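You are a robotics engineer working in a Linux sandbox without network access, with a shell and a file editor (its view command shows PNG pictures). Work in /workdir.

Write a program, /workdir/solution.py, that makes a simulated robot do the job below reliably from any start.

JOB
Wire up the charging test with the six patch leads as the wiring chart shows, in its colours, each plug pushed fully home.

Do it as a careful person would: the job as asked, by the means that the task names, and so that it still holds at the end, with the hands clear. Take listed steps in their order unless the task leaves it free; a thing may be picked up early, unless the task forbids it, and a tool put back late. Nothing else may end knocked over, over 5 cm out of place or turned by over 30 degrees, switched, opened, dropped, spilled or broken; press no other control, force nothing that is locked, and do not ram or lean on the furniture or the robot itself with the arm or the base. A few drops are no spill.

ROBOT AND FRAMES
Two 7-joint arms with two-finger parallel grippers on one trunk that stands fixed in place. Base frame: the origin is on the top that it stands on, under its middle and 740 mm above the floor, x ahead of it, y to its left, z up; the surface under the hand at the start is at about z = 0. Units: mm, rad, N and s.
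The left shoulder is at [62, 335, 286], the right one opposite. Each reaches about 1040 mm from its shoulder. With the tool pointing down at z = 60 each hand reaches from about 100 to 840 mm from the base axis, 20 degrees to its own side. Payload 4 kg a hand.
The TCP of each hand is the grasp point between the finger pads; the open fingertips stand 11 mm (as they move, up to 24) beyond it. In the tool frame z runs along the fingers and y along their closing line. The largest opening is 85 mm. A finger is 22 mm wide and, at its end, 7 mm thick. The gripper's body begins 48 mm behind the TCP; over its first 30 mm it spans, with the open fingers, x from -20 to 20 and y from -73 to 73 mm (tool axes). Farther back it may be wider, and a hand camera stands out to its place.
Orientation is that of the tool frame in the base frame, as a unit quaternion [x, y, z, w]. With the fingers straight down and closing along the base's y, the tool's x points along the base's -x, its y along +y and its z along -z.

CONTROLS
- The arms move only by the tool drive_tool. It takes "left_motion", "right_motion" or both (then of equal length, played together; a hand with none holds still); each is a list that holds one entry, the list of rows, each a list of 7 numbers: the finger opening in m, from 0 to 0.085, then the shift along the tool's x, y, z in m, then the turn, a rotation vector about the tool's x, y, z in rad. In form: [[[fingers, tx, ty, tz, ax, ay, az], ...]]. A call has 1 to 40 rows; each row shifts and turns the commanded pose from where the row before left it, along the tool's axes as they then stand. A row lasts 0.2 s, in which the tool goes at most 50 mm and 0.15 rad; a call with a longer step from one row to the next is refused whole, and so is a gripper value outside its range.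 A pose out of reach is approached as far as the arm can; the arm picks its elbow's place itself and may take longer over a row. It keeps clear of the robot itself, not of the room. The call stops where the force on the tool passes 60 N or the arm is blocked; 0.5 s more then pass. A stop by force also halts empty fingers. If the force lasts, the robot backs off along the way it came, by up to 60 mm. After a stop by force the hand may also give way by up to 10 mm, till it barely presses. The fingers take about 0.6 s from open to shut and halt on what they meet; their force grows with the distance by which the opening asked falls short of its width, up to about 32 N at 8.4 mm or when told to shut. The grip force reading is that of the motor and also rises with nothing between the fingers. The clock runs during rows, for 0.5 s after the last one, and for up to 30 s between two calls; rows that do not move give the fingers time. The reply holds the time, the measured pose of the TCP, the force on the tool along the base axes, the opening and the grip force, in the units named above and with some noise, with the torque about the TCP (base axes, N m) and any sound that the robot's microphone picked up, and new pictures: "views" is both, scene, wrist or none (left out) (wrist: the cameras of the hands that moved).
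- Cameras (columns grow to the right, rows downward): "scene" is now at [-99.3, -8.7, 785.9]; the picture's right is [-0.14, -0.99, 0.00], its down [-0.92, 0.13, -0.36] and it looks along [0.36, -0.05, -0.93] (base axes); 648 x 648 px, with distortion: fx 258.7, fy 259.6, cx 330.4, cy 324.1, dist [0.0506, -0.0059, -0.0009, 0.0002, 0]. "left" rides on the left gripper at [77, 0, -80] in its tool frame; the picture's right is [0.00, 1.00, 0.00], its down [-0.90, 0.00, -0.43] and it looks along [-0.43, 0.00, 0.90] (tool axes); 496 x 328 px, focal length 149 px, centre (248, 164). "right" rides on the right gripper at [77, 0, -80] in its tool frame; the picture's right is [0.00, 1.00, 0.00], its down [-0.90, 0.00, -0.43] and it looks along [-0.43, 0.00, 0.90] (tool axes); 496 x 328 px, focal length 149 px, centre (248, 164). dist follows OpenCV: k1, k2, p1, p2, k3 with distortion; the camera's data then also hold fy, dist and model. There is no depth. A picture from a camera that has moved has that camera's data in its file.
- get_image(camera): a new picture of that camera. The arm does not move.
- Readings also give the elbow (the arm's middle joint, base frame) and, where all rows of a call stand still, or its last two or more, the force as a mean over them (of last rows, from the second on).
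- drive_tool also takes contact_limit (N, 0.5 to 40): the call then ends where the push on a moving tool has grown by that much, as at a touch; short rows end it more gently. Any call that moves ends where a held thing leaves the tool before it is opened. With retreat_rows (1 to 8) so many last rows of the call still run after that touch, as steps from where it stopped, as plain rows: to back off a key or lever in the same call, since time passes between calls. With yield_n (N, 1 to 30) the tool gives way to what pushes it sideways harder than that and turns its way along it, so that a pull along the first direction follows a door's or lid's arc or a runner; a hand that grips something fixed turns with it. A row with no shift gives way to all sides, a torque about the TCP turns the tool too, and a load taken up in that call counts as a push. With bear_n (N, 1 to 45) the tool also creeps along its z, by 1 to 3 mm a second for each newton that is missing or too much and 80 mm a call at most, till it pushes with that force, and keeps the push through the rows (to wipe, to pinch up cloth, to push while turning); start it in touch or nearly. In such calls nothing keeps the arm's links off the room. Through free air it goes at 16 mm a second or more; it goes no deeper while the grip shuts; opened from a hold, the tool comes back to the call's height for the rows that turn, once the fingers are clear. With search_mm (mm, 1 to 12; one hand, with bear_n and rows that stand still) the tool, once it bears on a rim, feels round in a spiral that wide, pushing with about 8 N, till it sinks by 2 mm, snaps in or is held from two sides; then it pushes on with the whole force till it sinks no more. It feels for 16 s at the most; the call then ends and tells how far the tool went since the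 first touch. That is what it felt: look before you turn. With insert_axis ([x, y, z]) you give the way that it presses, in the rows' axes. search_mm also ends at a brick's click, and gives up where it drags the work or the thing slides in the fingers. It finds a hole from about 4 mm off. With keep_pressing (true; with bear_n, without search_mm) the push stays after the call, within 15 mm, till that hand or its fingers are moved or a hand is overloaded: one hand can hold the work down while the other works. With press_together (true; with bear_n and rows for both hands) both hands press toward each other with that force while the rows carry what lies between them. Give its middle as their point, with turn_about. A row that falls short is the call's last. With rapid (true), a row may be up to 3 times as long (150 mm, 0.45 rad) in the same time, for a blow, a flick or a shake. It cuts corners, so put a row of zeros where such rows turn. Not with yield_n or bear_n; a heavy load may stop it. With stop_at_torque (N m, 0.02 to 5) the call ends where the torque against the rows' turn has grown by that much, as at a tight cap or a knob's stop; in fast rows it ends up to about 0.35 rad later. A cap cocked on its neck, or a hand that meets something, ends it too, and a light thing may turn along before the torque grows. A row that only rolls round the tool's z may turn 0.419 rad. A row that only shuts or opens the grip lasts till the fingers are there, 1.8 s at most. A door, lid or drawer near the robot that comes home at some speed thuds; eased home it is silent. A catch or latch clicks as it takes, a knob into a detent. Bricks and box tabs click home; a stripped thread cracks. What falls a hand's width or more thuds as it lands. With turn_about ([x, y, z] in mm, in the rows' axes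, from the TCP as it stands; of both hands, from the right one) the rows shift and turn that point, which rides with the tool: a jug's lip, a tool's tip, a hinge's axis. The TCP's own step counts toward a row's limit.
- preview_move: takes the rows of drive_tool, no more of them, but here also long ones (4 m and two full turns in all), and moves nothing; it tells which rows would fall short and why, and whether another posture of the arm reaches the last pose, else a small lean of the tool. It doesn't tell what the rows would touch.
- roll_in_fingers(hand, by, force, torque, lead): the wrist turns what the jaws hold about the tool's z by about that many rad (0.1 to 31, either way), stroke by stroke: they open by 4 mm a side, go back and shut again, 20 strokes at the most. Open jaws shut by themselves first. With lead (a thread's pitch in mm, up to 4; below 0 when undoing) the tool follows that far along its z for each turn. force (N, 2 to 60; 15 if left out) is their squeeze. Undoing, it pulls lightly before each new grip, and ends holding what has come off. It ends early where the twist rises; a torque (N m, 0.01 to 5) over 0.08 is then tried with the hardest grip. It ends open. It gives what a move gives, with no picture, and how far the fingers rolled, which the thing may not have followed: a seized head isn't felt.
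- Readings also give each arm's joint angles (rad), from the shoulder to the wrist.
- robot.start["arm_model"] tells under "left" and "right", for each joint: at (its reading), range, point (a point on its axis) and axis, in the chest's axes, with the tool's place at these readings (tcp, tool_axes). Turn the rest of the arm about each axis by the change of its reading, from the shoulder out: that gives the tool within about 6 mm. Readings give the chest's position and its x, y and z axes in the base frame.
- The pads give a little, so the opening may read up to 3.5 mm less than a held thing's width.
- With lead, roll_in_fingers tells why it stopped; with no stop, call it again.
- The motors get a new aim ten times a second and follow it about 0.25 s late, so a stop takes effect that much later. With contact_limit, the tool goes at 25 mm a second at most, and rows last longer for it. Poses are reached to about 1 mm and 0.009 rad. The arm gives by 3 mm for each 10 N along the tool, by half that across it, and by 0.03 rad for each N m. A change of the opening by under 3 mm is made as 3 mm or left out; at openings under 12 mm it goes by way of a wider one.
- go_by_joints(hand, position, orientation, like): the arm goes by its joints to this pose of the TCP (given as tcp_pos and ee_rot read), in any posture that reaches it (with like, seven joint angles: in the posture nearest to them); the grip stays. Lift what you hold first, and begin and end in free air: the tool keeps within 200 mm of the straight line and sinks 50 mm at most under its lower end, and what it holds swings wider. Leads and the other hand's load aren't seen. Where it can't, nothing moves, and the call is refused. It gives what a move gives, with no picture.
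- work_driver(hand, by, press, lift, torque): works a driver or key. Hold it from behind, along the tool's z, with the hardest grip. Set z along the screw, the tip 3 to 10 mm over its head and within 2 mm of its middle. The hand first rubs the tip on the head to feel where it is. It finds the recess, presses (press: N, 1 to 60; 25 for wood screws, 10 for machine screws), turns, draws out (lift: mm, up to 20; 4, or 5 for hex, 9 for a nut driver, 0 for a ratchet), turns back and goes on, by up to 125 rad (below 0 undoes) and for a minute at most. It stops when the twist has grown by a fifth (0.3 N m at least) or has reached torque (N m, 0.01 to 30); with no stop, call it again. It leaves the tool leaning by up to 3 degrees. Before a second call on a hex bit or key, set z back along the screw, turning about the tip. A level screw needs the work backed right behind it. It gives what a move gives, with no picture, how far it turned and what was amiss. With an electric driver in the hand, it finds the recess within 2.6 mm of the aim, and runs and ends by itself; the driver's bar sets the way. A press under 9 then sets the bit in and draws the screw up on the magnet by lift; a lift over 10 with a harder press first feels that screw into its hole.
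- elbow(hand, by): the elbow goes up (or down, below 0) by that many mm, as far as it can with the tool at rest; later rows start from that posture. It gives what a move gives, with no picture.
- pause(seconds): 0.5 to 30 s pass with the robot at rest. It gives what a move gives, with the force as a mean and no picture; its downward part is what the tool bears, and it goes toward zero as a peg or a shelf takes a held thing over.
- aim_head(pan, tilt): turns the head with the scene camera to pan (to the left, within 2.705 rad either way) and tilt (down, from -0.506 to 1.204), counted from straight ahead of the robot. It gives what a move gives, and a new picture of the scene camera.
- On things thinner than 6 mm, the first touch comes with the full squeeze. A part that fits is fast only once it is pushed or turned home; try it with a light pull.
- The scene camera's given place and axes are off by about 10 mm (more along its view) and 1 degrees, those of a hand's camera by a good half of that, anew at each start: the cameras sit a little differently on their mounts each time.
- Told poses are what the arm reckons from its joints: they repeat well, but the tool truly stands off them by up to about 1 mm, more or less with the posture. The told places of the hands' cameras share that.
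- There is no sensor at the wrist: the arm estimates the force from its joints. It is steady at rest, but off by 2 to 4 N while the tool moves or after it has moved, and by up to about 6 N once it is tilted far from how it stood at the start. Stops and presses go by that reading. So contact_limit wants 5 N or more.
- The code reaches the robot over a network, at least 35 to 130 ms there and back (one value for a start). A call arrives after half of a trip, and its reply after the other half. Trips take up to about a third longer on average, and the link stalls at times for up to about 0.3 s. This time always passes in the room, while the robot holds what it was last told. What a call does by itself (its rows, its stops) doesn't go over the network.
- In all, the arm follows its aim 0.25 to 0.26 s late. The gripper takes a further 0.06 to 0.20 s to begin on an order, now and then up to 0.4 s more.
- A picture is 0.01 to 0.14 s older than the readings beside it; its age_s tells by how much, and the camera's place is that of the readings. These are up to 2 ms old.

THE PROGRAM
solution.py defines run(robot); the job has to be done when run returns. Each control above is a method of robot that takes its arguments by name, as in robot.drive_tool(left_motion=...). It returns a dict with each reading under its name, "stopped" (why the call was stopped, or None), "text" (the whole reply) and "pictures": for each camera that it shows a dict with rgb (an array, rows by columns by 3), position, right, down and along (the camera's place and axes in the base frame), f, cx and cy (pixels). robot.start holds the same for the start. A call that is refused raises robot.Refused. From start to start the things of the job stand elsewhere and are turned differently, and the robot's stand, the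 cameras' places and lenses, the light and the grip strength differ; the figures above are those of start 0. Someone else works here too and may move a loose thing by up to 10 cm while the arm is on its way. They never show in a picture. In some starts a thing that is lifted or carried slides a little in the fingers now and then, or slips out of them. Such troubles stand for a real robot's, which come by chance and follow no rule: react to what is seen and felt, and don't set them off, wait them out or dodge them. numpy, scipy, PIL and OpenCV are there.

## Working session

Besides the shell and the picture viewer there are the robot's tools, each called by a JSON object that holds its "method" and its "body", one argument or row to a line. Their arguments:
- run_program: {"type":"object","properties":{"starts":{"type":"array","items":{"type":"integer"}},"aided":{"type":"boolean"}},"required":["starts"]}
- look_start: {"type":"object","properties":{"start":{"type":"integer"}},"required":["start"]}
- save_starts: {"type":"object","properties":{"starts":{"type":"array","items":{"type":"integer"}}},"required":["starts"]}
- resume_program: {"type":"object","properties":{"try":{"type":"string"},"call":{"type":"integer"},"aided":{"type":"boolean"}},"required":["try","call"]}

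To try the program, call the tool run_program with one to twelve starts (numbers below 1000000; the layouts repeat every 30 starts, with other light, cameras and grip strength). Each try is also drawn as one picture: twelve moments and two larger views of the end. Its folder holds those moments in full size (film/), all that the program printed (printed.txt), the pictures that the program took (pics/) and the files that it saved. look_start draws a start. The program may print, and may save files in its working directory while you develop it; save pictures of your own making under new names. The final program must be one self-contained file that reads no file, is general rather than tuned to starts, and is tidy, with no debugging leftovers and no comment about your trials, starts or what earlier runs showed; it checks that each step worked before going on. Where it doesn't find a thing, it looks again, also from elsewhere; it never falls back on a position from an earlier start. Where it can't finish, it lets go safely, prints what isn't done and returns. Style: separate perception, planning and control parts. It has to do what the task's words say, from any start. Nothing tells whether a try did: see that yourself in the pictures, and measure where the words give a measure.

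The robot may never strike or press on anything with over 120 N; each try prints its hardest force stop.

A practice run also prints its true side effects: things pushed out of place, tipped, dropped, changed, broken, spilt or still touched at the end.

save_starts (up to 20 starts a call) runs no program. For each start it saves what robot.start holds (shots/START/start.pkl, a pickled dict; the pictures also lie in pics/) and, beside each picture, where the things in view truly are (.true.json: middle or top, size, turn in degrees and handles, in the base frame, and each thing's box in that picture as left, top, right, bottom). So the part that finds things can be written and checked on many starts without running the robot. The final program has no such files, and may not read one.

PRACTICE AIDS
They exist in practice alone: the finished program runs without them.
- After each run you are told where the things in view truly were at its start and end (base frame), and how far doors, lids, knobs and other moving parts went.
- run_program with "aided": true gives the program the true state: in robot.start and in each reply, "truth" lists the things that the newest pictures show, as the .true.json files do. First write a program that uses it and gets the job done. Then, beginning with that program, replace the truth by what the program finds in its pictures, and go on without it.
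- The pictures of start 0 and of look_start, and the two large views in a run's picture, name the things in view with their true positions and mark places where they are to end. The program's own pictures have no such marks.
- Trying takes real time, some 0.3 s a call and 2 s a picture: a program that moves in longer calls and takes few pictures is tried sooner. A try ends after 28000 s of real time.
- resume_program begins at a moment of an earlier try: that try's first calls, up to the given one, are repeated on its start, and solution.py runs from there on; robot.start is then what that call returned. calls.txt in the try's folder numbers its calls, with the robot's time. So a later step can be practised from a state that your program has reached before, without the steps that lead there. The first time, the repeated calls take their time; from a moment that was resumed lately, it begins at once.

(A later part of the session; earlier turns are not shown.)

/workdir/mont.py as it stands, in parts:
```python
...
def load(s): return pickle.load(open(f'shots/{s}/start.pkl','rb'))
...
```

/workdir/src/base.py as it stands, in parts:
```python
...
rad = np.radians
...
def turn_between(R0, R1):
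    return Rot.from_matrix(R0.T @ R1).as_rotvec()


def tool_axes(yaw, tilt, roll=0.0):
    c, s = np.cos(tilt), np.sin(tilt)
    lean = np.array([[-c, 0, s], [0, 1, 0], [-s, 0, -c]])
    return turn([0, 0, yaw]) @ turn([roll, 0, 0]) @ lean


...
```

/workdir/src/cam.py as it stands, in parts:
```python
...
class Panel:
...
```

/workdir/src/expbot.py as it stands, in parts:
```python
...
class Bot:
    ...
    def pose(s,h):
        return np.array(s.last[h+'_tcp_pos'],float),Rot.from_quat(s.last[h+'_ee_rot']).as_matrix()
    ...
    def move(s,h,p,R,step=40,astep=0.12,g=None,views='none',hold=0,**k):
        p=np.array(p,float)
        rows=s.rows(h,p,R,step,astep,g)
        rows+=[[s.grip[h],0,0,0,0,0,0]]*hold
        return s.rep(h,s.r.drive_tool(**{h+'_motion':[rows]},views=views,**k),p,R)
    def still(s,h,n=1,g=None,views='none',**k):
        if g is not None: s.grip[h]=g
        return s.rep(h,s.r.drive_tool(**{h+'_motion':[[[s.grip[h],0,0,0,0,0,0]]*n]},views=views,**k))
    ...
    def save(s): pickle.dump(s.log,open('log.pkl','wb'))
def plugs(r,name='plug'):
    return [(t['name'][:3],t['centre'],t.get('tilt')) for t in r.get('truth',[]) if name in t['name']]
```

```bash
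cd /workdir; cat src/expbot.py; cat exp1.py; cat exp2.py; cat mont.py dev.py tile.py last.sh
```

```text
import pickle
np.set_printoptions(precision=2,suppress=True,linewidth=160)
class Bot:
    def __init__(s,robot):
        s.r=robot; s.last=robot.start; s.log=[]
        s.grip={h:0.085 if s.last[h+'_gripper_width']>80 else (0.0 if s.last[h+'_gripper_force']>5 else s.last[h+'_gripper_width']/1000) for h in HANDS}
    def pose(s,h):
        return np.array(s.last[h+'_tcp_pos'],float),Rot.from_quat(s.last[h+'_ee_rot']).as_matrix()
    def rows(s,h,p,R,step=40,astep=0.12,g=None,frm=None):
        p0,R0=frm or s.pose(h)
        if g is not None: s.grip[h]=g
        rv=Rot.from_matrix(R0.T@R).as_rotvec()
        n=int(max(1,np.ceil(np.linalg.norm(p-p0)/step),np.ceil(np.linalg.norm(rv)/astep)))
        out=[];Rc=R0
        for i in range(n):
            d=Rc.T@(p-p0)/n/1000
            out.append([s.grip[h],*map(float,d),*map(float,rv/n)])
            Rc=Rc@Rot.from_rotvec(rv/n).as_matrix()
        return out
    def rep(s,h,r,p=None,R=None):
        s.last=r; s.log.append(r)
        q,Q=s.pose(h)
        print(len(s.log),h,'t',r['time_s'],'at',q,'err',None if p is None else np.round(q-p,1),None if R is None else round(Rot.from_matrix(Q.T@R).magnitude(),4),r['stopped'],'q',np.array(r[h+'_joint angles']),'F',r[h+'_ft_force'],'g',r[h+'_gripper_width'],r[h+'_gripper_force'])
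        extra=[l for l in r['text'].split('\n') if not l.startswith(('left','right','time','chest','head','pictures'))]
        if extra: print('    ',extra)
        return r
    def move(s,h,p,R,step=40,astep=0.12,g=None,views='none',hold=0,**k):
        p=np.array(p,float)
        rows=s.rows(h,p,R,step,astep,g)
        rows+=[[s.grip[h],0,0,0,0,0,0]]*hold
        return s.rep(h,s.r.drive_tool(**{h+'_motion':[rows]},views=views,**k),p,R)
    def still(s,h,n=1,g=None,views='none',**k):
        if g is not None: s.grip[h]=g
        return s.rep(h,s.r.drive_tool(**{h+'_motion':[[[s.grip[h],0,0,0,0,0,0]]*n]},views=views,**k))
    def joints(s,h,p,R,like):
        return s.rep(h,s.r.go_by_joints(hand=h,position=[float(v) for v in p],orientation=Rot.from_matrix(R).as_quat().tolist(),like=list(map(float,like))),p,R)
    def pic(s,c):
        r=s.r.get_image(camera=c); s.log.append(r); s.last=r if 'left_tcp_pos' in r else s.last
        return r['pictures'][c]
    def save(s): pickle.dump(s.log,open('log.pkl','wb'))
def plugs(r,name='plug'):
    return [(t['name'][:3],t['centre'],t.get('tilt')) for t in r.get('truth',[]) if name in t['name']]
def run(robot):
    b=Bot(robot)
    panel=Panel(420,220,0,46)
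    S=[]
    def look(h,u,out,z,yaw,tilt,roll=0):
        r=b.move(h,panel.at(u,out,z),tool_axes(rad(yaw),rad(tilt),rad(roll)),views='wrist',hold=1)
        S.append((h,r['pictures'][h],find_sockets(View(r['pictures'][h]),panel,14)))
        print(list(S[-1][2]))
    b.move('left',[380,250,350],tool_axes(0,0))
    print(robot.preview_move(right_motion=[b.rows('right',np.array([300,-335,30.]),tool_axes(0,rad(25)),step=100)])['text'])
    b.joints('right',[330,-100,250],tool_axes(0,rad(25)),[1.0,.6,-.3,2.0,1.3,.8,.7])
    b.move('left',[380,400,350],tool_axes(rad(-20),0))
    look('right',250,70,100,0,30)
    look('right',250,60,90,-35,30)
    look('right',150,60,90,35,30)
    look('right',100,50,130,0,10)
    look('right',150,70,100,0,35,20)
    look('right',200,60,140,0,45,-15)
    b.move('right',[330,-100,250],tool_axes(0,rad(25)))
    b.move('right',[380,-330,380],tool_axes(0,0))
    b.move('left',[380,250,350],tool_axes(0,0))
    b.joints('left',[330,-50,250],tool_axes(0,rad(25)),[1.0,.6,-.3,2.0,1.3,.8,.7])
    look('left',330,70,100,0,30)
    look('left',330,60,90,35,30)
    look('left',430,60,90,-35,30)
    look('left',480,50,130,0,10)
    look('left',430,70,100,0,35,-20)
    look('left',380,60,140,0,45,15)
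    panel,mounts,fit=adjust(panel,S)
    print(panel.values,mounts,np.std(fit.fun))
    print(np.sqrt(np.diag(np.linalg.inv(fit.jac.T@fit.jac)))[:16])
    b.save()
    pickle.dump((panel.values,mounts,S),open('cal.pkl','wb'))
def run(robot):
    b=Bot(robot)
    panel=Panel(417.333,215.051,0.002,49.841)
    h='left';t=rad(22)
    grip=np.array([-32.86,0.34,35.82])
    def trial(sock,dy,dz,pitch=0,yaw=0,depth=10,lim=5):
        R=tool_axes(rad(yaw),t+rad(pitch))
        s=panel.sockets[sock]+[0,dy,dz]
        b.move(h,s-panel.inward*5-R@grip,R,step=10)
        b.move(h,s-panel.inward*5-R@grip,R,step=10)
        r=b.move(h,s+panel.inward*depth-R@grip,R,step=1,contact_limit=lim,views='wrist')
        p,Q=b.pose(h);tip=p+Q@grip-panel.sockets[sock]
        print('      TRIAL',sock,dy,dz,pitch,yaw,'tip',tip,'stop',bool(r['stopped']),r['left_ft_force'],r['left_gripper_width'],plugs(r)[4],'snap' in r['text'])
        b.move(h,s-panel.inward*8-R@grip,R,step=4)
    for dy,dz in ((0,1),(0,-1),(1.2,0),(0,2),(0,-2),(-2,0),(0,3),(0,-3),(3,0)): trial(7,dy,dz)
    trial(7,0,0,5);trial(7,0,0,-5);trial(7,0,0,0,5)
    trial(5,0,0,depth=30,lim=20)
    b.save()
import pickle,cv2,numpy as np,sys
def load(s): return pickle.load(open(f'shots/{s}/start.pkl','rb'))
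def proj(p,P):
    P=np.atleast_2d(P).astype(float)-p['position']
    x=P@p['right'];y=P@p['down'];z=P@p['along']
    x=x/z;y=y/z
    if 'dist' in p:
        k1,k2,p1,p2,k3=p['dist'];r2=x*x+y*y
        d=1+k1*r2+k2*r2*r2+k3*r2**3
        x,y=x*d+2*p1*x*y+p2*(r2+2*x*x),y*d+p1*(r2+2*y*y)+2*p2*x*y
    return np.stack([p['f']*x+p['cx'],p.get('fy',p['f'])*y+p['cy']],1)
if __name__=='__main__':
  for g in range(5):
    ims=[]
    for s in range(g*6,g*6+6):
        p=load(s)['pictures']['scene']
        c=proj(p,[450,-50,50])[0].astype(int)
        im=p['rgb'][max(0,c[1]-190):max(0,c[1]-190)+320,c[0]-160:c[0]+160]
        im=cv2.resize(im,(640,640),interpolation=cv2.INTER_CUBIC)[:,:,::-1].copy()
        cv2.putText(im,str(s),(5,25),0,1,(0,255,0),2)
        ims.append(im)
    cv2.imwrite(f'view/m{g}.png',np.vstack([np.hstack(ims[:3]),np.hstack(ims[3:])]))
import pickle,cv2,numpy as np,json
from scipy.spatial.transform import Rotation as Rot
from mont import proj
np.set_printoptions(precision=2,suppress=True,linewidth=160)
def ortho(p,origin,ex,ey,W,H,res):
    u,v=np.meshgrid(np.arange(int(W/res))*res,np.arange(int(H/res))*res)
    P=np.array(origin)+u.reshape(-1,1)*np.array(ex)+v.reshape(-1,1)*np.array(ey)
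    q=proj(p,P); z=(P-p['position'])@p['along']; q[z<=1]=-10
    q=q.reshape(*u.shape,2).astype(np.float32)
    return cv2.remap(p['rgb'],q[...,0],q[...,1],cv2.INTER_CUBIC)
def ray(p,uv):
    d=p['right']*(uv[0]-p['cx'])/p['f']+p['down']*(uv[1]-p['cy'])/p['f']+p['along']
    return d/np.linalg.norm(d)
import cv2,sys,numpy as np
def tile(files,out,cols=2,sc=2):
    ims=[]
    for f in files:
        im=cv2.imread(f); im=cv2.resize(im,None,fx=sc,fy=sc,interpolation=cv2.INTER_CUBIC)
        cv2.putText(im,f.split('/')[-1],(5,20),0,.6,(0,255,0),2); ims.append(im)
    H=max(i.shape[0] for i in ims);W=max(i.shape[1] for i in ims)
    ims=[cv2.copyMakeBorder(i,0,H-i.shape[0],0,W-i.shape[1],0) for i in ims]
    while len(ims)%cols: ims.append(ims[0]*0)
    cv2.imwrite(out,np.vstack([np.hstack(ims[i:i+cols]) for i in range(0,len(ims),cols)]))
if __name__=='__main__':
    tile(sys.argv[4:],sys.argv[1],int(sys.argv[2]),float(sys.argv[3]))
cd /workdir; date; D=$(ls -d runs/* | tail -1); cut -c1-420 $D/printed.txt | grep -v '^     \["stopped' | sed 's/the commanded pose now.*got//; s/q \[[^]]*\]//'; python3 tile.py view/a.png ${1:-4} ${2:-1} $(ls -r $D/pics/*${3:-left}.png);  python3 -c "
import cv2
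a=cv2.imread('view/a.png');cv2.imwrite('view/a.png',a[::-1,::-1])"
```

View /workdir/start0/pics/000_scene.png

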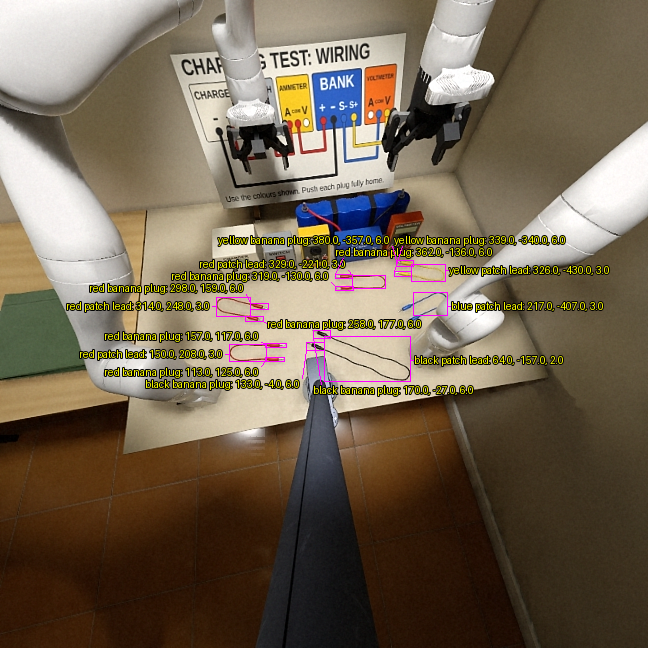

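View /workdir/view/m0.png

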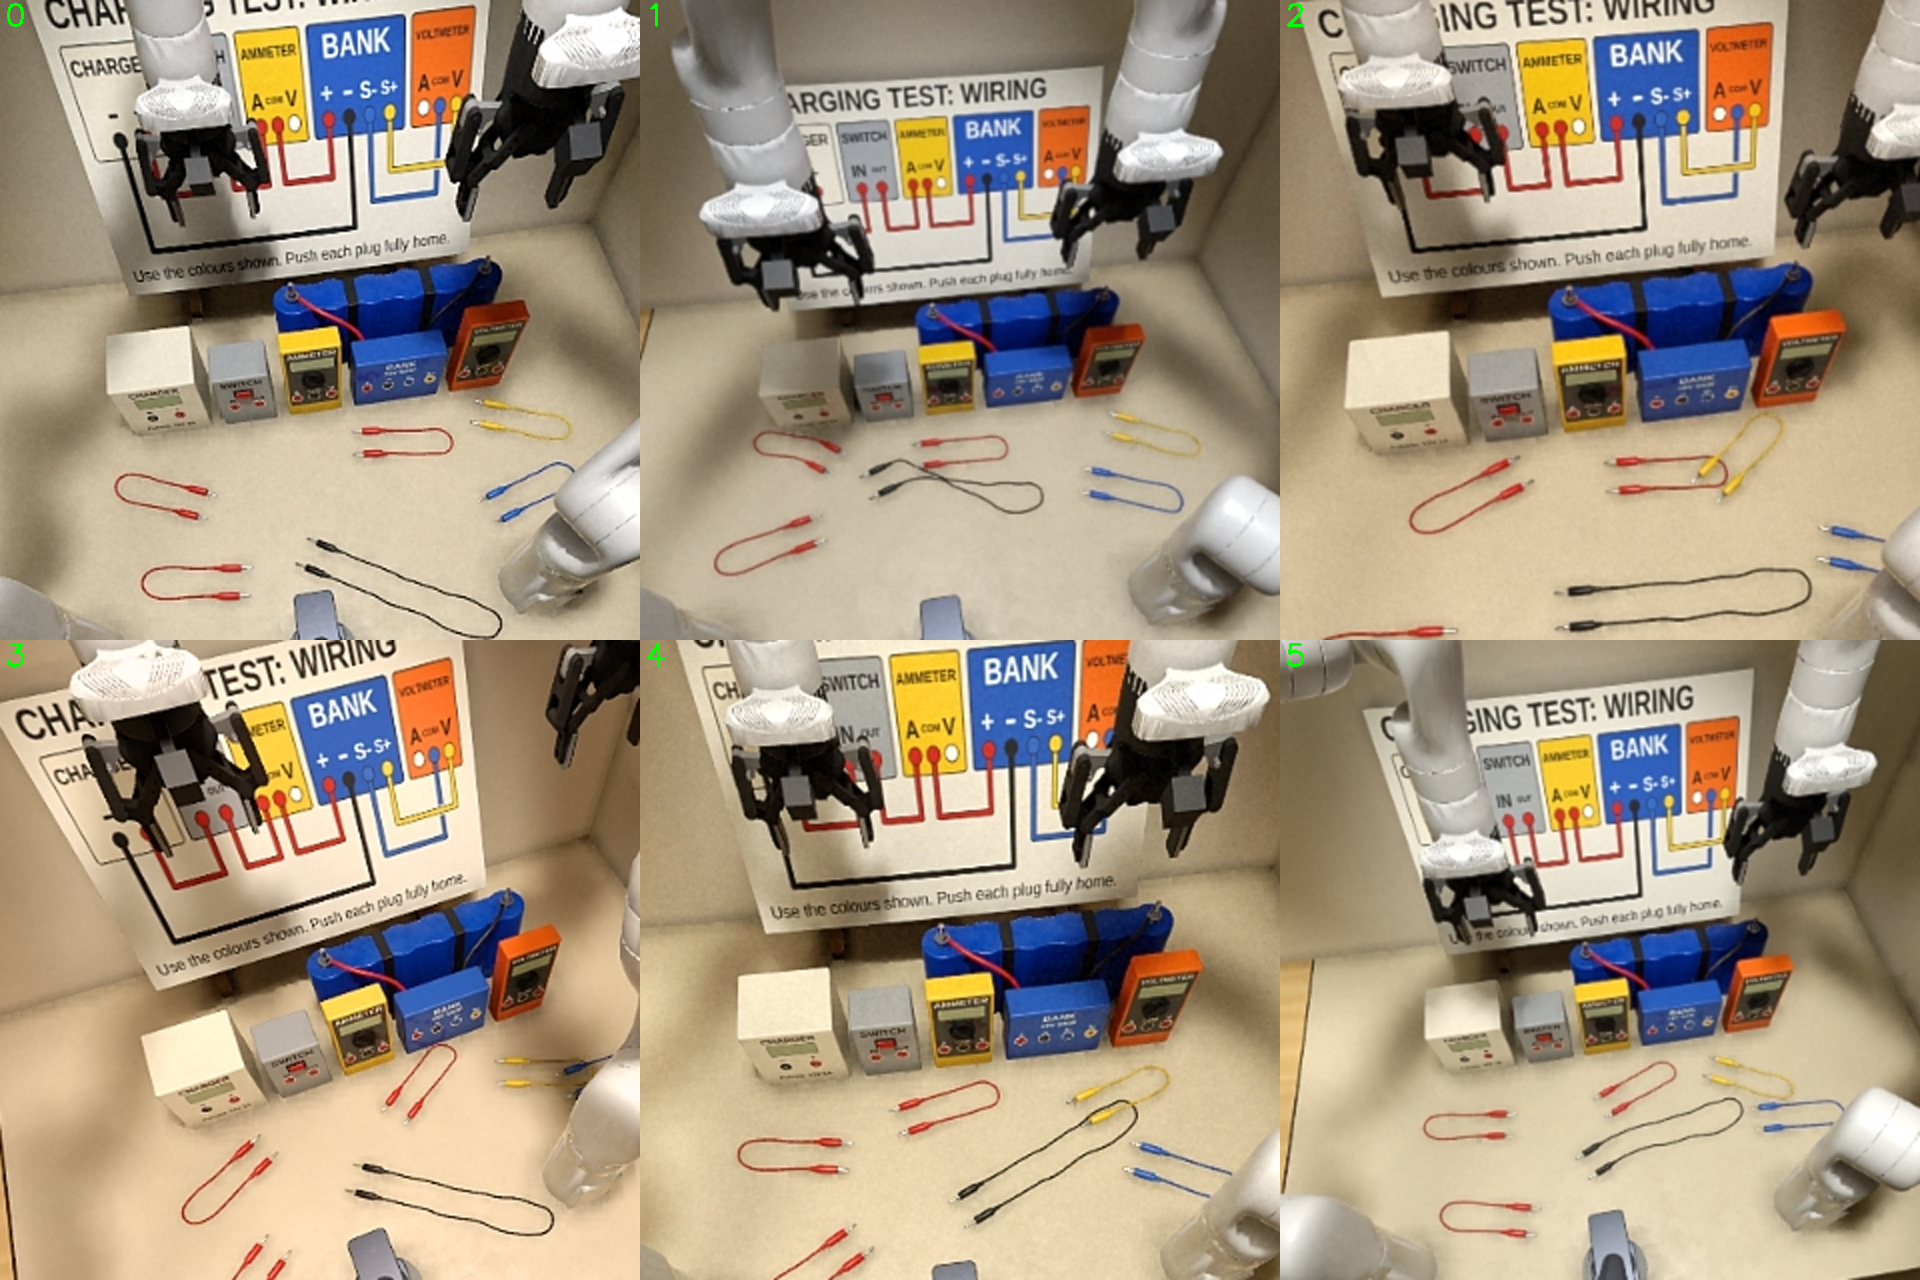

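```bash
cd /workdir; cat shots/3/pics/*scene.true.json | head -c 3500; echo; python3 -c "
from mont import *
s=load(3);print(s.keys());print(s['arm_model']['left']);print(s['text'])"
```

```text
{"time_s": 0.0, "things": [{"name": "red patch lead", "centre": [69.0, 224.0, 3.0], "corners": [[121.0, 187.0, 6.0], [54.0, 271.0, 2.0], [33.0, 253.0, 2.0], [85.0, 162.0, 6.0]], "top_z": 6.0, "box": [214, 388, 249, 429]}, {"name": "red banana plug", "centre": [101.0, 139.0, 6.0], "size": [12.0, 12.0, 60.0], "yaw": 52.0, "tilt": 90, "foot_top_z": [0.0, 12.0], "box": [248, 379, 261, 397]}, {"name": "red banana plug", "centre": [137.0, 164.0, 6.0], "size": [12.0, 12.0, 60.0], "yaw": -160.0, "tilt": 90, "foot_top_z": [0.0, 12.0], "box": [236, 371, 250, 389]}, {"name": "red patch lead", "centre": [246.0, 204.0, 3.0], "corners": [[292.0, 159.0, 6.0], [239.0, 252.0, 2.0], [215.0, 238.0, 2.0], [252.0, 140.0, 6.0]], "top_z": 6.0, "box": [206, 334, 241, 366]}, {"name": "red banana plug", "centre": [265.0, 115.0, 6.0], "size": [12.0, 12.0, 60.0], "yaw": 43.0, "tilt": 90, "foot_top_z": [0.0, 12.0], "box": [240, 330, 255, 344]}, {"name": "red banana plug", "centre": [304.0, 134.0, 6.0], "size": [12.0, 12.0, 60.0], "yaw": -169.0, "tilt": 90, "foot_top_z": [0.0, 12.0], "box": [231, 321, 246, 335]}, {"name": "red patch lead", "centre": [327.0, -201.0, 3.0], "corners": [[365.0, -230.0, 2.0], [311.0, -137.0, 6.0], [275.0, -163.0, 6.0], [335.0, -249.0, 2.0]], "top_z": 6.0, "box": [316, 276, 344, 303]}, {"name": "red banana plug", "centre": [260.0, -140.0, 6.0], "size": [12.0, 12.0, 60.0], "yaw": 44.0, "tilt": 90, "foot_top_z": [0.0, 12.0], "box": [317, 302, 328, 317]}, {"name": "red banana plug", "centre": [296.0, -114.0, 6.0], "size": [12.0, 12.0, 60.0], "yaw": 63.0, "tilt": 90, "foot_top_z": [0.0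, 12.0], "box": [306, 296, 317, 310]}, {"name": "black patch lead", "centre": [78.0, -162.0, 2.0], "corners": [[177.0, -62.0, 6.0], [141.0, -37.0, 6.0], [-4.0, -252.0, 2.0], [23.0, -272.0, 2.0]], "top_z": 6.0, "box": [306, 340, 393, 372]}, {"name": "black banana plug", "centre": [158.0, -14.0, 6.0], "size": [12.0, 12.0, 60.0], "yaw": -29.0, "tilt": 90, "foot_top_z": [0.0, 12.0], "box": [289, 348, 307, 354]}, {"name": "black banana plug", "centre": [194.0, -40.0, 6.0], "size": [12.0, 12.0, 60.0], "yaw": -30.0, "tilt": 90, "foot_top_z": [0.0, 12.0], "box": [293, 336, 310, 341]}, {"name": "yellow patch lead", "centre": [230.0, -406.0, 3.0], "corners": [[274.0, -359.0, 6.0], [233.0, -342.0, 6.0], [199.0, -442.0, 2.0], [230.0, -453.0, 2.0]], "top_z": 6.0, "box": [381, 284, 414, 297]}, {"name": "yellow banana plug", "centre": [244.0, -316.0, 6.0], "size": [12.0, 12.0, 60.0], "yaw": 135.0, "tilt": 90, "foot_top_z": [0.0, 12.0], "box": [364, 294, 381, 298]}, {"name": "yellow banana plug", "centre": [284.0, -333.0, 6.0], "size": [12.0, 12.0, 60.0], "yaw": 25.0, "tilt": 90, "foot_top_z": [0.0, 12.0], "box": [363, 283, 381, 286]}, {"name": "blue patch lead", "centre": [204.0, -508.0, 3.0], "corners": [[228.0, -448.0, 6.0], [184.0, -447.0, 6.0], [183.0, -552.0, 2.0], [218.0, -555.0, 2.0]], "top_z": 6.0}]}
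dict_keys(['stopped', 'text', 'time_s', 'left_tcp_pos', 'left_ee_rot', 'left_ft_force', 'left_wrist_torque', 'left_gripper_width', 'left_gripper_force', 'left_joint angles', 'left_elbow', 'right_tcp_pos', 'right_ee_rot', 'right_ft_force', 'right_wrist_torque', 'right_gripper_width', 'right_gripper_force', 'right_joint angles', 'right_elbow', 'chest position', 'chest axes', 'head pan, tilt', 'pictures', 'arm_model'])
{'at': [0.60685, 0.54315, -0.20193, 0.83619, 0.10594, 1.76976, 2.3822], 'range': [[-3.05433, 3.05433], [-2.19911, 2.19911], [-3.05433, 3.05433], [0.03491, 2.53073], [-3.05433, 3.05433], [-2.04204, 2.04204], [-3.05433, 3.05433]], 'point': [[60.0, 330.0, -128.3], [63.1, 334.4, 0.0], [156.0, 277.6, 180.1], [240.9, 211.1, 360.9], [384.6, 66.0, 402.8], [459.8, -5.6, 423.8], [459.7, -5.8, 256.4]], 'axis': [[0.0, 0.0, -1.0], [0.5703, 0.8214, 0.0], [0.4245, -0.2948, 0.8561], [0.6998, 0.7068, -0.1037], [0.7109, -0.6748, 0.1981], [0.6884, 0.7253, 0.0], [0.0003, -0.0003, -1.0]], 'slides': [False, False, False, False, False, False, False], 'tcp': [459.7, -5.9, 114.3], 'tool_axes': [[-1.0, 0.0, -0.0003], [0.0, 1.0, -0.0003], [0.0003, -0.0003, -1.0]]}
time_s: 0.0
left_tcp_pos: [459.9, -5.8, 400.1]
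left_ee_rot: [0.0, 1.0, 0.0, 0.0]
left_ft_force: [0.0, 0.0, 0.0]
left_wrist_torque: [0.0, 0.0, 0.0]
left_gripper_width: 85.3
left_gripper_force: 0.1
left_joint angles: [0.607, 0.543, -0.202, 0.836, 0.106, 1.77, 2.382]
left_elbow: [241.0, 211.1, 646.9]
right_tcp_pos: [431.9, -454.1, 391.6]
right_ee_rot: [-0.001, 1.0, 0.001, 0.001]
right_ft_force: [0.0, 0.0, 0.0]
right_wrist_torque: [0.0, 0.0, 0.0]
right_gripper_width: 85.3
right_gripper_force: 0.1
right_joint angles: [0.44, 0.25, 1.028, 1.407, -0.215, 1.602, -2.573]
right_elbow: [162.9, -291.1, 691.8]
chest position: [-0.1, -0.0, 285.9]
chest axes: [[1.0, 0.0, 0.0], [0.0, 1.0, 0.0], [0.0, 0.0, 1.0]]
head pan, tilt: [-0.387, 1.182]
```

```bash
cd /workdir; cat > exp3.py <<'EOF'
def run(robot):
    b=Bot(robot)
    panel=Panel(417.333,215.051,0.002,49.841)
    h='left';t=rad(22)
    grip=np.array([-32.86,0.34,35.82])
    def trial(sock,dy,dz,pitch=0,yaw=0,bear=8,mm=3):
        R=tool_axes(rad(yaw),t+rad(pitch))
        s=panel.sockets[sock]+[0,dy,dz]
        b.move(h,s-panel.inward*5-R@grip,R,step=10)
        b.move(h,s-panel.inward*1-R@grip,R,step=10)
        r=b.still(h,2,bear_n=bear,search_mm=mm,insert_axis=(R.T@panel.inward).tolist(),views='wrist')
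        p,Q=b.pose(h);tip=p+Q@grip-panel.sockets[sock]
        print('      TRIAL',sock,dy,dz,pitch,yaw,'tip',tip,'stop',bool(r['stopped']),r['left_ft_force'],r['left_gripper_width'],plugs(r)[4],'snap' in r['text'])
        b.move(h,p-panel.inward*(tip[0]+8),Q,step=4)
    for dy,dz in ((2,0),(0,-2),(0,2),(-2,-1),(0,0)): trial(7,dy,dz)
    b.save()
EOF
cat src/base.py src/cam.py src/expbot.py exp3.py > solution.py
```

```text
(no output)
```

{"method": "resume_program", "body": {
  "try": "runs/006_start0",
  "call": 31,
  "aided": true
}}

```text
start 0: the program ran to its end; ended at 159 s after 20 calls; force stops 0; side effects: rig red3 lead a is still touched; picture: runs/010_start0/film.png
truly, at the start (base frame, mm): red patch lead middle [150.0, 208.0, 3.0]; red banana plug middle [113.0, 125.0, 6.0], turned 8.0 degrees; red banana plug middle [157.0, 117.0, 6.0], turned 156.0 degrees; red patch lead middle [314.0, 248.0, 3.0]; red banana plug middle [258.0, 177.0, 6.0], turned -7.0 degrees; red banana plug middle [298.0, 159.0, 6.0], turned 141.0 degrees; red patch lead middle [329.0, -221.0, 3.0]; red banana plug middle [319.0, -130.0, 6.0], turned 33.0 degrees; red banana plug middle [362.0, -136.0, 6.0], turned 142.0 degrees; black patch lead middle [64.0, -157.0, 2.0]; black banana plug middle [133.0, -4.0, 6.0], turned -25.0 degrees; black banana plug middle [170.0, -27.0, 6.0], turned -26.0 degrees; yellow patch lead middle [326.0, -430.0, 3.0]; yellow banana plug middle [339.0, -340.0, 6.0], turned 134.0 degrees; yellow banana plug middle [380.0, -357.0, 6.0], turned 12.0 degrees; blue patch lead middle [217.0, -407.0, 3.0]
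truly, at the end (base frame, mm): red patch lead middle [150.0, 208.0, 3.0]; red banana plug middle [113.0, 125.0, 6.0], turned 8.0 degrees; red banana plug middle [157.0, 117.0, 6.0], turned 156.0 degrees; red patch lead middle [314.0, 248.0, 3.0]; red banana plug middle [258.0, 177.0, 6.0], turned -7.0 degrees; red banana plug middle [298.0, 159.0, 6.0], turned 141.0 degrees; red patch lead middle [304.0, -156.0, 10.0]; red banana plug middle [383.0, -140.0, 49.0], turned -3.0 degrees; red banana plug middle [390.0, -140.0, 6.0], turned 114.0 degrees; black patch lead middle [64.0, -157.0, 2.0]; black banana plug middle [133.0, -4.0, 6.0], turned -25.0 degrees; black banana plug middle [170.0, -27.0, 6.0], turned -26.0 degrees; yellow patch lead middle [326.0, -430.0, 3.0]; yellow banana plug middle [339.0, -340.0, 6.0], turned 134.0 degrees; yellow banana plug middle [380.0, -357.0, 6.0], turned 12.0 degrees; blue patch lead middle [217.0, -407.0, 3.0]
ft t 97.8 at [ 366.7 -141.6   70.1] err [ 0.2 -0.6  0.5] 0.0 None q [ 0.92  0.83 -0.44  1.58  0.93  0.88  1.29] F [-0.3, 0.0, 0.9] g 12.0 31.4
9 left t 98.6 at [ 368.7 -140.7   71.8] err [-0.5  0.6 -0.9] 0.0048 None q [ 0.92  0.82 -0.43  1.6   0.94  0.86  1.27] F [0.1, -0.5, 1.2] g 12.0 32.0
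10 left t 99.6 at [ 373.7 -141.6   73.9] err [ 0.5 -0.3  1.2] 0.0084 None q [ 0.92  0.83 -0.43  1.59  0.94  0.87  1.28] F [-2.1, -0.3, 0.2] g 12.0 32.0
11 left t 117.0 at [ 377.7 -143.7   76.4] err None None None q [ 0.9   0.83 -0.44  1.57  0.92  0.88  1.31] F [-9.4, 1.6, -0.2] g 12.0 32.1
     ['the left tool went since the first touch: [2.1, -1.6, 3.1]']
      TRIAL 7 0 2 0 0 tip [ 3.33 -2.28  5.22] stop False [-9.4, 1.6, -0.2] 12.0 ('red', [389.0, -144.0, 58.0], 107) False
12 left t 118.2 at [ 372.1 -144.4   78. ] err [ 5.7 -0.7  1.6] 0.0189 None q [ 0.92  0.82 -0.43  1.59  0.94  0.87  1.27] F [0.0, -0.4, -0.4] g 12.0 31.8
13 left t 119.0 at [ 369.  -143.5   69.5] err [-0.2 -0.2 -0.2] 0.0042 None q [ 0.93  0.83 -0.42  1.59  0.94  0.86  1.27] F [-0.2, -0.6, 1.4] g 12.0 32.1
14 left t 119.8 at [ 373.9 -143.5   69.7] err [ 0.7 -0.2 -0. ] 0.0069 None q [ 0.92  0.83 -0.42  1.58  0.94  0.86  1.28] F [-1.5, -0.9, 1.0] g 12.0 31.9
15 left t 137.2 at [ 377.8 -142.8   66.7] err None None None q [ 0.91  0.85 -0.43  1.57  0.94  0.87  1.3 ] F [-8.1, -0.7, 0.6] g 12.0 32.0
     ['the left tool went since the first touch: [0.1, 0.4, -2.9]']
      TRIAL 7 -2 -1 0 0 tip [ 3.48 -1.48 -4.37] stop False [-8.1, -0.7, 0.6] 12.0 ('red', [389.0, -143.0, 48.0], 108) False
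16 left t 138.4 at [ 372.6 -140.9   67.2] err [6.3 1.9 0.5] 0.015 None q [ 0.93  0.83 -0.42  1.59  0.95  0.86  1.26] F [0.3, -1.1, 0.6] g 12.0 32.1
17 left t 139.2 at [ 368.6 -141.4   71.3] err [-0.6 -0.1  0.6] 0.0045 None q [ 0.93  0.83 -0.42  1.6   0.94  0.87  1.26] F [-0.2, -0.7, -0.6] g 12.0 31.8
18 left t 140.0 at [ 373.1 -141.2   70.6] err [-0.1  0.1 -0.1] 0.0097 None q [ 0.92  0.82 -0.42  1.6   0.95  0.85  1.27] F [-0.5, -0.6, -0.4] g 12.0 31.8
19 left t 157.4 at [ 377.8 -141.6   66.8] err None None None q [ 0.91  0.83 -0.42  1.59  0.95  0.84  1.29] F [-8.2, -2.0, 1.7] g 12.0 31.9
     ['the left tool went since the first touch: [0.0, 0.0, -3.2]']
      TRIAL 7 0 0 0 0 tip [ 3.48 -1.01 -4.28] stop False [-8.2, -2.0, 1.7] 12.0 ('red', [389.0, -142.0, 48.0], 108) False
20 left t 158.6 at [ 371.9 -139.7   67.5] err [5.6 1.9 0.7] 0.0147 None q [ 0.92  0.83 -0.41  1.61  0.96  0.84  1.26] F [-0.7, -0.7, -0.3] g 12.0 32.2
```

```bash
cd /workdir; ./last.sh 3 1 | head -30
```

```text
bash: ./last.sh: Permission denied
```

```bash
cd /workdir; bash last.sh 3 1 | head -24
```

```text
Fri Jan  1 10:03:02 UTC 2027
1 left t 77.1 at [ 369.2 -139.9   70.9] err [ 0.  -0.6  0.2] 0.0068 None  F [-0.4, 0.1, 0.5] g 12.0 31.6
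2 left t 78.0 at [ 372.9 -139.3   71.1] err [-0.3 -0.   0.4] 0.0072 None  F [-0.8, -0.7, 0.6] g 12.0 31.7
3 left t 88.9 at [ 393.2 -141.5   70.9] err None None stopped in row 2 (left hand): it sank and bears again, or is held from two sides; the commanded pose is now the measured one  F [0.0, -0.5, 0.3] g 12.0 31.3
     ['the left tool went since the first touch: [5.9, -1.2, -0.7]', 'heard: snap', 'stopped in row 2 (left hand): it sank and bears again, or is held from two sides; the commanded pose is now the measured one']
      TRIAL 7 2 0 0 0 tip [18.3   0.32 -1.32] stop True [0.0, -0.5, 0.3] 12.0 ('red', [405.0, -141.0, 50.0], 90) True
4 left t 90.9 at [ 366.4 -141.4   71.6] err [-0.5  0.2  0.7] 0.002 None  F [0.1, -1.4, -1.0] g 12.0 31.7
     ['heard: pop']
5 left t 91.7 at [ 369.1 -142.    68.2] err [-0.1 -0.7 -0.5] 0.0074 None  F [-1.3, 0.3, 0.1] g 12.0 31.9
6 left t 92.5 at [ 373.6 -141.5   69. ] err [ 0.4 -0.2  0.3] 0.0058 None  F [-0.8, -0.6, 0.0] g 12.0 31.8
7 left t 96.0 at [ 387.8 -141.    69.6] err None None stopped in row 2 (left hand): it sank and bears again, or is held from two sides; the commanded pose is now the measured one  F [-2.0, -0.4, 1.0] g 12.0 31.3
     ['the left tool went since the first touch: [5.5, -0.2, 0.7]', 'stopped in row 2 (left hand): it sank and bears again, or is held from two sides; the commanded pose is now the measured one']
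      TRIAL 7 0 -2 0 0 tip [13.26  0.48 -1.92] stop True [-2.0, -0.4, 1.0] 12.0 ('red', [400.0, -141.0, 49.0], 91) False
8 left t 97.8 at [ 366.7 -141.6   70.1] err [ 0.2 -0.6  0.5] 0.0 None  F [-0.3, 0.0, 0.9] g 12.0 31.4
9 left t 98.6 at [ 368.7 -140.7   71.8] err [-0.5  0.6 -0.9] 0.0048 None  F [0.1, -0.5, 1.2] g 12.0 32.0
10 left t 99.6 at [ 373.7 -141.6   73.9] err [ 0.5 -0.3  1.2] 0.0084 None  F [-2.1, -0.3, 0.2] g 12.0 32.0
11 left t 117.0 at [ 377.7 -143.7   76.4] err None None None  F [-9.4, 1.6, -0.2] g 12.0 32.1
     ['the left tool went since the first touch: [2.1, -1.6, 3.1]']
      TRIAL 7 0 2 0 0 tip [ 3.33 -2.28  5.22] stop False [-9.4, 1.6, -0.2] 12.0 ('red', [389.0, -144.0, 58.0], 107) False
12 left t 118.2 at [ 372.1 -144.4   78. ] err [ 5.7 -0.7  1.6] 0.0189 None  F [0.0, -0.4, -0.4] g 12.0 31.8
13 left t 119.0 at [ 369.  -143.5   69.5] err [-0.2 -0.2 -0.2] 0.0042 None  F [-0.2, -0.6, 1.4] g 12.0 32.1
14 left t 119.8 at [ 373.9 -143.5   69.7] err [ 0.7 -0.2 -0. ] 0.0069 None  F [-1.5, -0.9, 1.0] g 12.0 31.9
15 left t 137.2 at [ 377.8 -142.8   66.7] err None None None  F [-8.1, -0.7, 0.6] g 12.0 32.0
     ['the left tool went since the first touch: [0.1, 0.4, -2.9]']
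```

```bash
cd /workdir; cat > exp3.py <<'EOF'
def run(robot):
    b=Bot(robot)
    panel=Panel(417.333,215.051,0.002,49.841)
    h='left';t=rad(22)
    grip=np.array([-32.86,0.34,35.82])
    R=tool_axes(0,t)
    cmd=list(b.pose(h))
    def go(p,Q=R,step=10,hold=0,views='none'):
        rows=b.rows(h,p,Q,step,frm=cmd)+[[b.grip[h],0,0,0,0,0,0]]*hold
        b.last=robot.drive_tool(left_motion=[rows],views=views); b.log.append(b.last)
        cmd[:]=[p,Q]
        q,M=b.pose(h)
        return q+M@grip
    s=panel.sockets[7]
    def show(tag,tip,want): print(tag,'tip',tip-s,'err',tip-want,'rot',turn_between(R,b.pose(h)[1])*1000,'F',b.last['left_ft_force'],plugs(b.last)[4:5])
    for k,off in enumerate(([-30,20,10],[-30,-20,-10])):
        want=s+off; show('away',go(want-R@grip),want)
        want=s+[-12,0,0]; show('near',go(want-R@grip),want)
        show('hold',go(want-R@grip,hold=5),want)
        show('hold',go(want-R@grip,hold=10),want)
        bias=np.zeros(3)
        for x in (-10,-8,-6,-4,-2):
            want=s+[x,0,0]; tip=go(want-R@grip+bias,step=2); show('step',tip,want)
            if k: bias-=0.7*(tip-want)*[0,1,1]
    for dy,dz in ((0,0),(0,1),(0,-1),(0,-2),(0,-3),(1.5,0),(-1.5,0),(0,2),(0,0)):
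        for x in (-8,-4,-1.5):
            want=s+[x,dy,dz]; tip=go(want-R@grip+bias,step=4)
            if x>-8: bias-=0.7*(tip-want)*[0,1,1]
        show('before',tip,want)
        want=s+[3.5,dy,dz]; show('  PROBE',go(want-R@grip+bias,step=1.3,hold=2,views='wrist'),want)
    b.save()
EOF
cat src/base.py src/cam.py src/expbot.py exp3.py > solution.py
```

```text
(no output)
```

{"method": "resume_program", "body": {
  "try": "runs/006_start0",
  "call": 31,
  "aided": true
}}

```text
start 0: the program ran to its end; ended at 141 s after 54 calls; force stops 0; side effects: rig red3 lead a is still touched; picture: runs/011_start0/film.png
truly, at the start (base frame, mm): red patch lead middle [150.0, 208.0, 3.0]; red banana plug middle [113.0, 125.0, 6.0], turned 8.0 degrees; red banana plug middle [157.0, 117.0, 6.0], turned 156.0 degrees; red patch lead middle [314.0, 248.0, 3.0]; red banana plug middle [258.0, 177.0, 6.0], turned -7.0 degrees; red banana plug middle [298.0, 159.0, 6.0], turned 141.0 degrees; red patch lead middle [329.0, -221.0, 3.0]; red banana plug middle [319.0, -130.0, 6.0], turned 33.0 degrees; red banana plug middle [362.0, -136.0, 6.0], turned 142.0 degrees; black patch lead middle [64.0, -157.0, 2.0]; black banana plug middle [133.0, -4.0, 6.0], turned -25.0 degrees; black banana plug middle [170.0, -27.0, 6.0], turned -26.0 degrees; yellow patch lead middle [326.0, -430.0, 3.0]; yellow banana plug middle [339.0, -340.0, 6.0], turned 134.0 degrees; yellow banana plug middle [380.0, -357.0, 6.0], turned 12.0 degrees; blue patch lead middle [217.0, -407.0, 3.0]
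truly, at the end (base frame, mm): red patch lead middle [150.0, 208.0, 3.0]; red banana plug middle [113.0, 125.0, 6.0], turned 8.0 degrees; red banana plug middle [157.0, 117.0, 6.0], turned 156.0 degrees; red patch lead middle [314.0, 248.0, 3.0]; red banana plug middle [258.0, 177.0, 6.0], turned -7.0 degrees; red banana plug middle [298.0, 159.0, 6.0], turned 141.0 degrees; red patch lead middle [304.0, -155.0, 22.0]; red banana plug middle [391.0, -141.0, 50.0], turned 40.0 degrees; red banana plug middle [389.0, -150.0, 6.0], turned 109.0 degrees; black patch lead middle [64.0, -157.0, 2.0]; black banana plug middle [133.0, -4.0, 6.0], turned -25.0 degrees; black banana plug middle [170.0, -27.0, 6.0], turned -26.0 degrees; yellow patch lead middle [326.0, -430.0, 3.0]; yellow banana plug middle [339.0, -340.0, 6.0], turned 134.0 degrees; yellow banana plug middle [380.0, -357.0, 6.0], turned 12.0 degrees; blue patch lead middle [217.0, -407.0, 3.0]
03] F [-1.9, -1.3, 0.9] [('red', [386.0, -141.0, 49.0], 90)]
before tip [-1.35  0.43  0.07] err [0.15 0.43 0.07] rot [-4.74 -0.23  7.03] F [-1.6, -0.6, 0.3] [('red', [385.0, -141.0, 50.0], 90)]
  PROBE tip [ 4.45 -0.27 -0.13] err [ 0.95 -0.27 -0.13] rot [-4.74 -0.23  7.03] F [-1.5, 0.0, 0.4] [('red', [392.0, -141.0, 50.0], 90)]
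before tip [-0.75 -0.47  0.57] err [ 0.75 -0.47 -0.43] rot [-4.74 -0.23  7.03] F [-1.0, -0.7, 1.5] [('red', [386.0, -142.0, 51.0], 90)]
  PROBE tip [4.35 0.03 0.87] err [ 0.85  0.03 -0.13] rot [-4.74 -0.23  7.03] F [-1.4, 0.0, 0.3] [('red', [391.0, -141.0, 51.0], 89)]
before tip [-0.75  0.83 -1.23] err [ 0.75  0.83 -0.23] rot [-4.74 -0.23  7.03] F [-1.6, -0.2, 0.1] [('red', [386.0, -140.0, 49.0], 89)]
  PROBE tip [ 5.    0.16 -0.03] err [1.5  0.16 0.97] rot [-7.09 -2.58  5.46] F [-0.6, 0.3, 1.3] [('red', [392.0, -141.0, 50.0], 90)]
before tip [-0.95  0.23 -2.13] err [ 0.55  0.23 -0.13] rot [-4.74 -0.23  7.03] F [-0.1, -0.5, 0.4] [('red', [386.0, -141.0, 48.0], 91)]
  PROBE tip [ 4.5   0.23 -1.23] err [1.   0.23 0.77] rot [-4.75 -2.58  7.04] F [0.0, -1.3, 0.7] [('red', [392.0, -141.0, 49.0], 92)]
before tip [-1.05  0.43 -3.13] err [ 0.45  0.43 -0.13] rot [-4.74 -0.23  7.03] F [-1.3, -0.6, 0.7] [('red', [386.0, -141.0, 47.0], 92)]
  PROBE tip [ 2.11 -0.51 -2.22] err [-1.39 -0.51  0.78] rot [-6.71  1.73  7.41] F [-5.1, 2.0, 1.3] [('red', [389.0, -142.0, 48.0], 92)]
before tip [-0.35  1.13  0.27] err [ 1.15 -0.37  0.27] rot [-4.74 -0.23  7.03] F [-1.3, 0.1, -0.9] [('red', [387.0, -140.0, 50.0], 93)]
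  PROBE tip [ 1.96  0.86 -0.7 ] err [-1.54 -0.64 -0.7 ] rot [-0.06  3.69 10.2 ] F [-3.5, -1.2, -1.1] [('red', [389.0, -140.0, 50.0], 92)]
before tip [-1.15 -1.87  0.07] err [ 0.35 -0.37  0.07] rot [-4.74 -0.23  7.03] F [-0.2, -0.2, 0.6] [('red', [386.0, -143.0, 50.0], 92)]
  PROBE tip [ 2.26 -0.54 -1.  ] err [-1.24  0.96 -1.  ] rot [-7.09  3.69  5.45] F [-3.7, 1.0, -0.5] [('red', [389.0, -142.0, 49.0], 92)]
before tip [-0.85 -0.07  2.17] err [ 0.65 -0.07  0.17] rot [-4.74 -0.23  7.03] F [-1.3, 0.1, 0.1] [('red', [386.0, -141.0, 52.0], 92)]
  PROBE tip [ 1.06 -0.45  1.7 ] err [-2.44 -0.45 -0.3 ] rot [-4.36  3.69  9.  ] F [-7.1, 1.5, 0.5] [('red', [388.0, -142.0, 52.0], 92)]
before tip [-1.65 -0.37 -0.03] err [-0.15 -0.37 -0.03] rot [-4.74 -0.23  7.03] F [-1.0, -0.7, 0.2] [('red', [385.0, -141.0, 50.0], 92)]
  PROBE tip [ 4.35 -0.17 -0.43] err [ 0.85 -0.17 -0.43] rot [-4.74 -0.23  7.03] F [-1.6, -0.6, 0.3] [('red', [391.0, -141.0, 50.0], 91)]
```

```bash
cd /workdir; cat $(ls -d runs/* | tail -1)/printed.txt
```

```text
away tip [-30.11  19.4   10.37] err [-0.11 -0.6   0.37] rot [-3.93 -2.58  0.76] F [-0.8, -1.2, 1.2] [('red', [357.0, -122.0, 60.0], 90)]
near tip [-11.75  -0.57   0.47] err [ 0.25 -0.57  0.47] rot [-4.74 -0.23  7.03] F [-0.7, 0.0, 1.4] [('red', [375.0, -142.0, 50.0], 90)]
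hold tip [-11.75  -0.57   0.47] err [ 0.25 -0.57  0.47] rot [-4.74 -0.23  7.03] F [-0.8, 0.1, 1.4] [('red', [375.0, -142.0, 50.0], 90)]
hold tip [-11.75  -0.57   0.47] err [ 0.25 -0.57  0.47] rot [-4.74 -0.23  7.03] F [-0.8, 0.0, 1.4] [('red', [375.0, -142.0, 50.0], 90)]
step tip [-9.75 -0.77  0.37] err [ 0.25 -0.77  0.37] rot [-4.74 -0.23  7.03] F [-0.6, -0.3, 0.8] [('red', [378.0, -142.0, 50.0], 90)]
step tip [-7.45 -0.97  0.17] err [ 0.55 -0.97  0.17] rot [-4.74 -0.23  7.03] F [-1.0, -0.4, 1.1] [('red', [379.0, -142.0, 50.0], 90)]
step tip [-5.55 -0.17  0.97] err [ 0.45 -0.17  0.97] rot [-4.74 -0.23  7.03] F [-2.1, -1.2, 0.2] [('red', [381.0, -142.0, 51.0], 90)]
step tip [-3.65 -0.77  0.97] err [ 0.35 -0.77  0.97] rot [-4.74 -0.23  7.03] F [-2.3, 0.1, -0.1] [('red', [384.0, -142.0, 51.0], 90)]
step tip [-1.55 -1.07  0.67] err [ 0.45 -1.07  0.67] rot [-4.74 -0.23  7.03] F [-2.2, -0.3, 0.0] [('red', [386.0, -142.0, 51.0], 90)]
away tip [-29.75 -20.47  -9.93] err [ 0.25 -0.47  0.07] rot [-4.74 -0.23  7.03] F [-1.2, 0.7, 0.5] [('red', [357.0, -162.0, 40.0], 90)]
near tip [-11.35  -0.13   0.87] err [ 0.65 -0.13  0.87] rot [-2.78 -0.23  6.65] F [-1.3, -0.2, 0.3] [('red', [376.0, -141.0, 51.0], 90)]
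hold tip [-11.45  -0.17   0.67] err [ 0.55 -0.17  0.67] rot [-4.74 -0.23  7.03] F [-1.0, -0.1, 0.3] [('red', [375.0, -141.0, 50.0], 90)]
hold tip [-11.45  -0.17   0.67] err [ 0.55 -0.17  0.67] rot [-4.74 -0.23  7.03] F [-1.1, -0.2, 0.4] [('red', [375.0, -141.0, 50.0], 90)]
step tip [-9.55 -0.47  0.47] err [ 0.45 -0.47  0.47] rot [-4.74 -0.23  7.03] F [-1.9, 0.1, 0.5] [('red', [378.0, -142.0, 50.0], 90)]
step tip [-7.55  0.43  0.17] err [0.45 0.43 0.17] rot [-4.74 -0.23  7.03] F [-1.3, 0.1, 0.3] [('red', [380.0, -141.0, 50.0], 90)]
step tip [-5.45 -0.27  0.87] err [ 0.55 -0.27  0.87] rot [-4.74 -0.23  7.03] F [-2.2, 0.1, 0.3] [('red', [382.0, -141.0, 51.0], 90)]
step tip [-3.35  0.43 -0.63] err [ 0.65  0.43 -0.63] rot [-4.74 -0.23  7.03] F [-1.0, -1.0, 1.5] [('red', [384.0, -141.0, 49.0], 90)]
step tip [-1.45 -0.17 -0.13] err [ 0.55 -0.17 -0.13] rot [-4.74 -0.23  7.03] F [-1.9, -1.3, 0.9] [('red', [386.0, -141.0, 49.0], 90)]
before tip [-1.35  0.43  0.07] err [0.15 0.43 0.07] rot [-4.74 -0.23  7.03] F [-1.6, -0.6, 0.3] [('red', [385.0, -141.0, 50.0], 90)]
  PROBE tip [ 4.45 -0.27 -0.13] err [ 0.95 -0.27 -0.13] rot [-4.74 -0.23  7.03] F [-1.5, 0.0, 0.4] [('red', [392.0, -141.0, 50.0], 90)]
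before tip [-0.75 -0.47  0.57] err [ 0.75 -0.47 -0.43] rot [-4.74 -0.23  7.03] F [-1.0, -0.7, 1.5] [('red', [386.0, -142.0, 51.0], 90)]
  PROBE tip [4.35 0.03 0.87] err [ 0.85  0.03 -0.13] rot [-4.74 -0.23  7.03] F [-1.4, 0.0, 0.3] [('red', [391.0, -141.0, 51.0], 89)]
before tip [-0.75  0.83 -1.23] err [ 0.75  0.83 -0.23] rot [-4.74 -0.23  7.03] F [-1.6, -0.2, 0.1] [('red', [386.0, -140.0, 49.0], 89)]
  PROBE tip [ 5.    0.16 -0.03] err [1.5  0.16 0.97] rot [-7.09 -2.58  5.46] F [-0.6, 0.3, 1.3] [('red', [392.0, -141.0, 50.0], 90)]
before tip [-0.95  0.23 -2.13] err [ 0.55  0.23 -0.13] rot [-4.74 -0.23  7.03] F [-0.1, -0.5, 0.4] [('red', [386.0, -141.0, 48.0], 91)]
  PROBE tip [ 4.5   0.23 -1.23] err [1.   0.23 0.77] rot [-4.75 -2.58  7.04] F [0.0, -1.3, 0.7] [('red', [392.0, -141.0, 49.0], 92)]
before tip [-1.05  0.43 -3.13] err [ 0.45  0.43 -0.13] rot [-4.74 -0.23  7.03] F [-1.3, -0.6, 0.7] [('red', [386.0, -141.0, 47.0], 92)]
  PROBE tip [ 2.11 -0.51 -2.22] err [-1.39 -0.51  0.78] rot [-6.71  1.73  7.41] F [-5.1, 2.0, 1.3] [('red', [389.0, -142.0, 48.0], 92)]
before tip [-0.35  1.13  0.27] err [ 1.15 -0.37  0.27] rot [-4.74 -0.23  7.03] F [-1.3, 0.1, -0.9] [('red', [387.0, -140.0, 50.0], 93)]
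  PROBE tip [ 1.96  0.86 -0.7 ] err [-1.54 -0.64 -0.7 ] rot [-0.06  3.69 10.2 ] F [-3.5, -1.2, -1.1] [('red', [389.0, -140.0, 50.0], 92)]
before tip [-1.15 -1.87  0.07] err [ 0.35 -0.37  0.07] rot [-4.74 -0.23  7.03] F [-0.2, -0.2, 0.6] [('red', [386.0, -143.0, 50.0], 92)]
  PROBE tip [ 2.26 -0.54 -1.  ] err [-1.24  0.96 -1.  ] rot [-7.09  3.69  5.45] F [-3.7, 1.0, -0.5] [('red', [389.0, -142.0, 49.0], 92)]
before tip [-0.85 -0.07  2.17] err [ 0.65 -0.07  0.17] rot [-4.74 -0.23  7.03] F [-1.3, 0.1, 0.1] [('red', [386.0, -141.0, 52.0], 92)]
  PROBE tip [ 1.06 -0.45  1.7 ] err [-2.44 -0.45 -0.3 ] rot [-4.36  3.69  9.  ] F [-7.1, 1.5, 0.5] [('red', [388.0, -142.0, 52.0], 92)]
before tip [-1.65 -0.37 -0.03] err [-0.15 -0.37 -0.03] rot [-4.74 -0.23  7.03] F [-1.0, -0.7, 0.2] [('red', [385.0, -141.0, 50.0], 92)]
  PROBE tip [ 4.35 -0.17 -0.43] err [ 0.85 -0.17 -0.43] rot [-4.74 -0.23  7.03] F [-1.6, -0.6, 0.3] [('red', [391.0, -141.0, 50.0], 91)]
```

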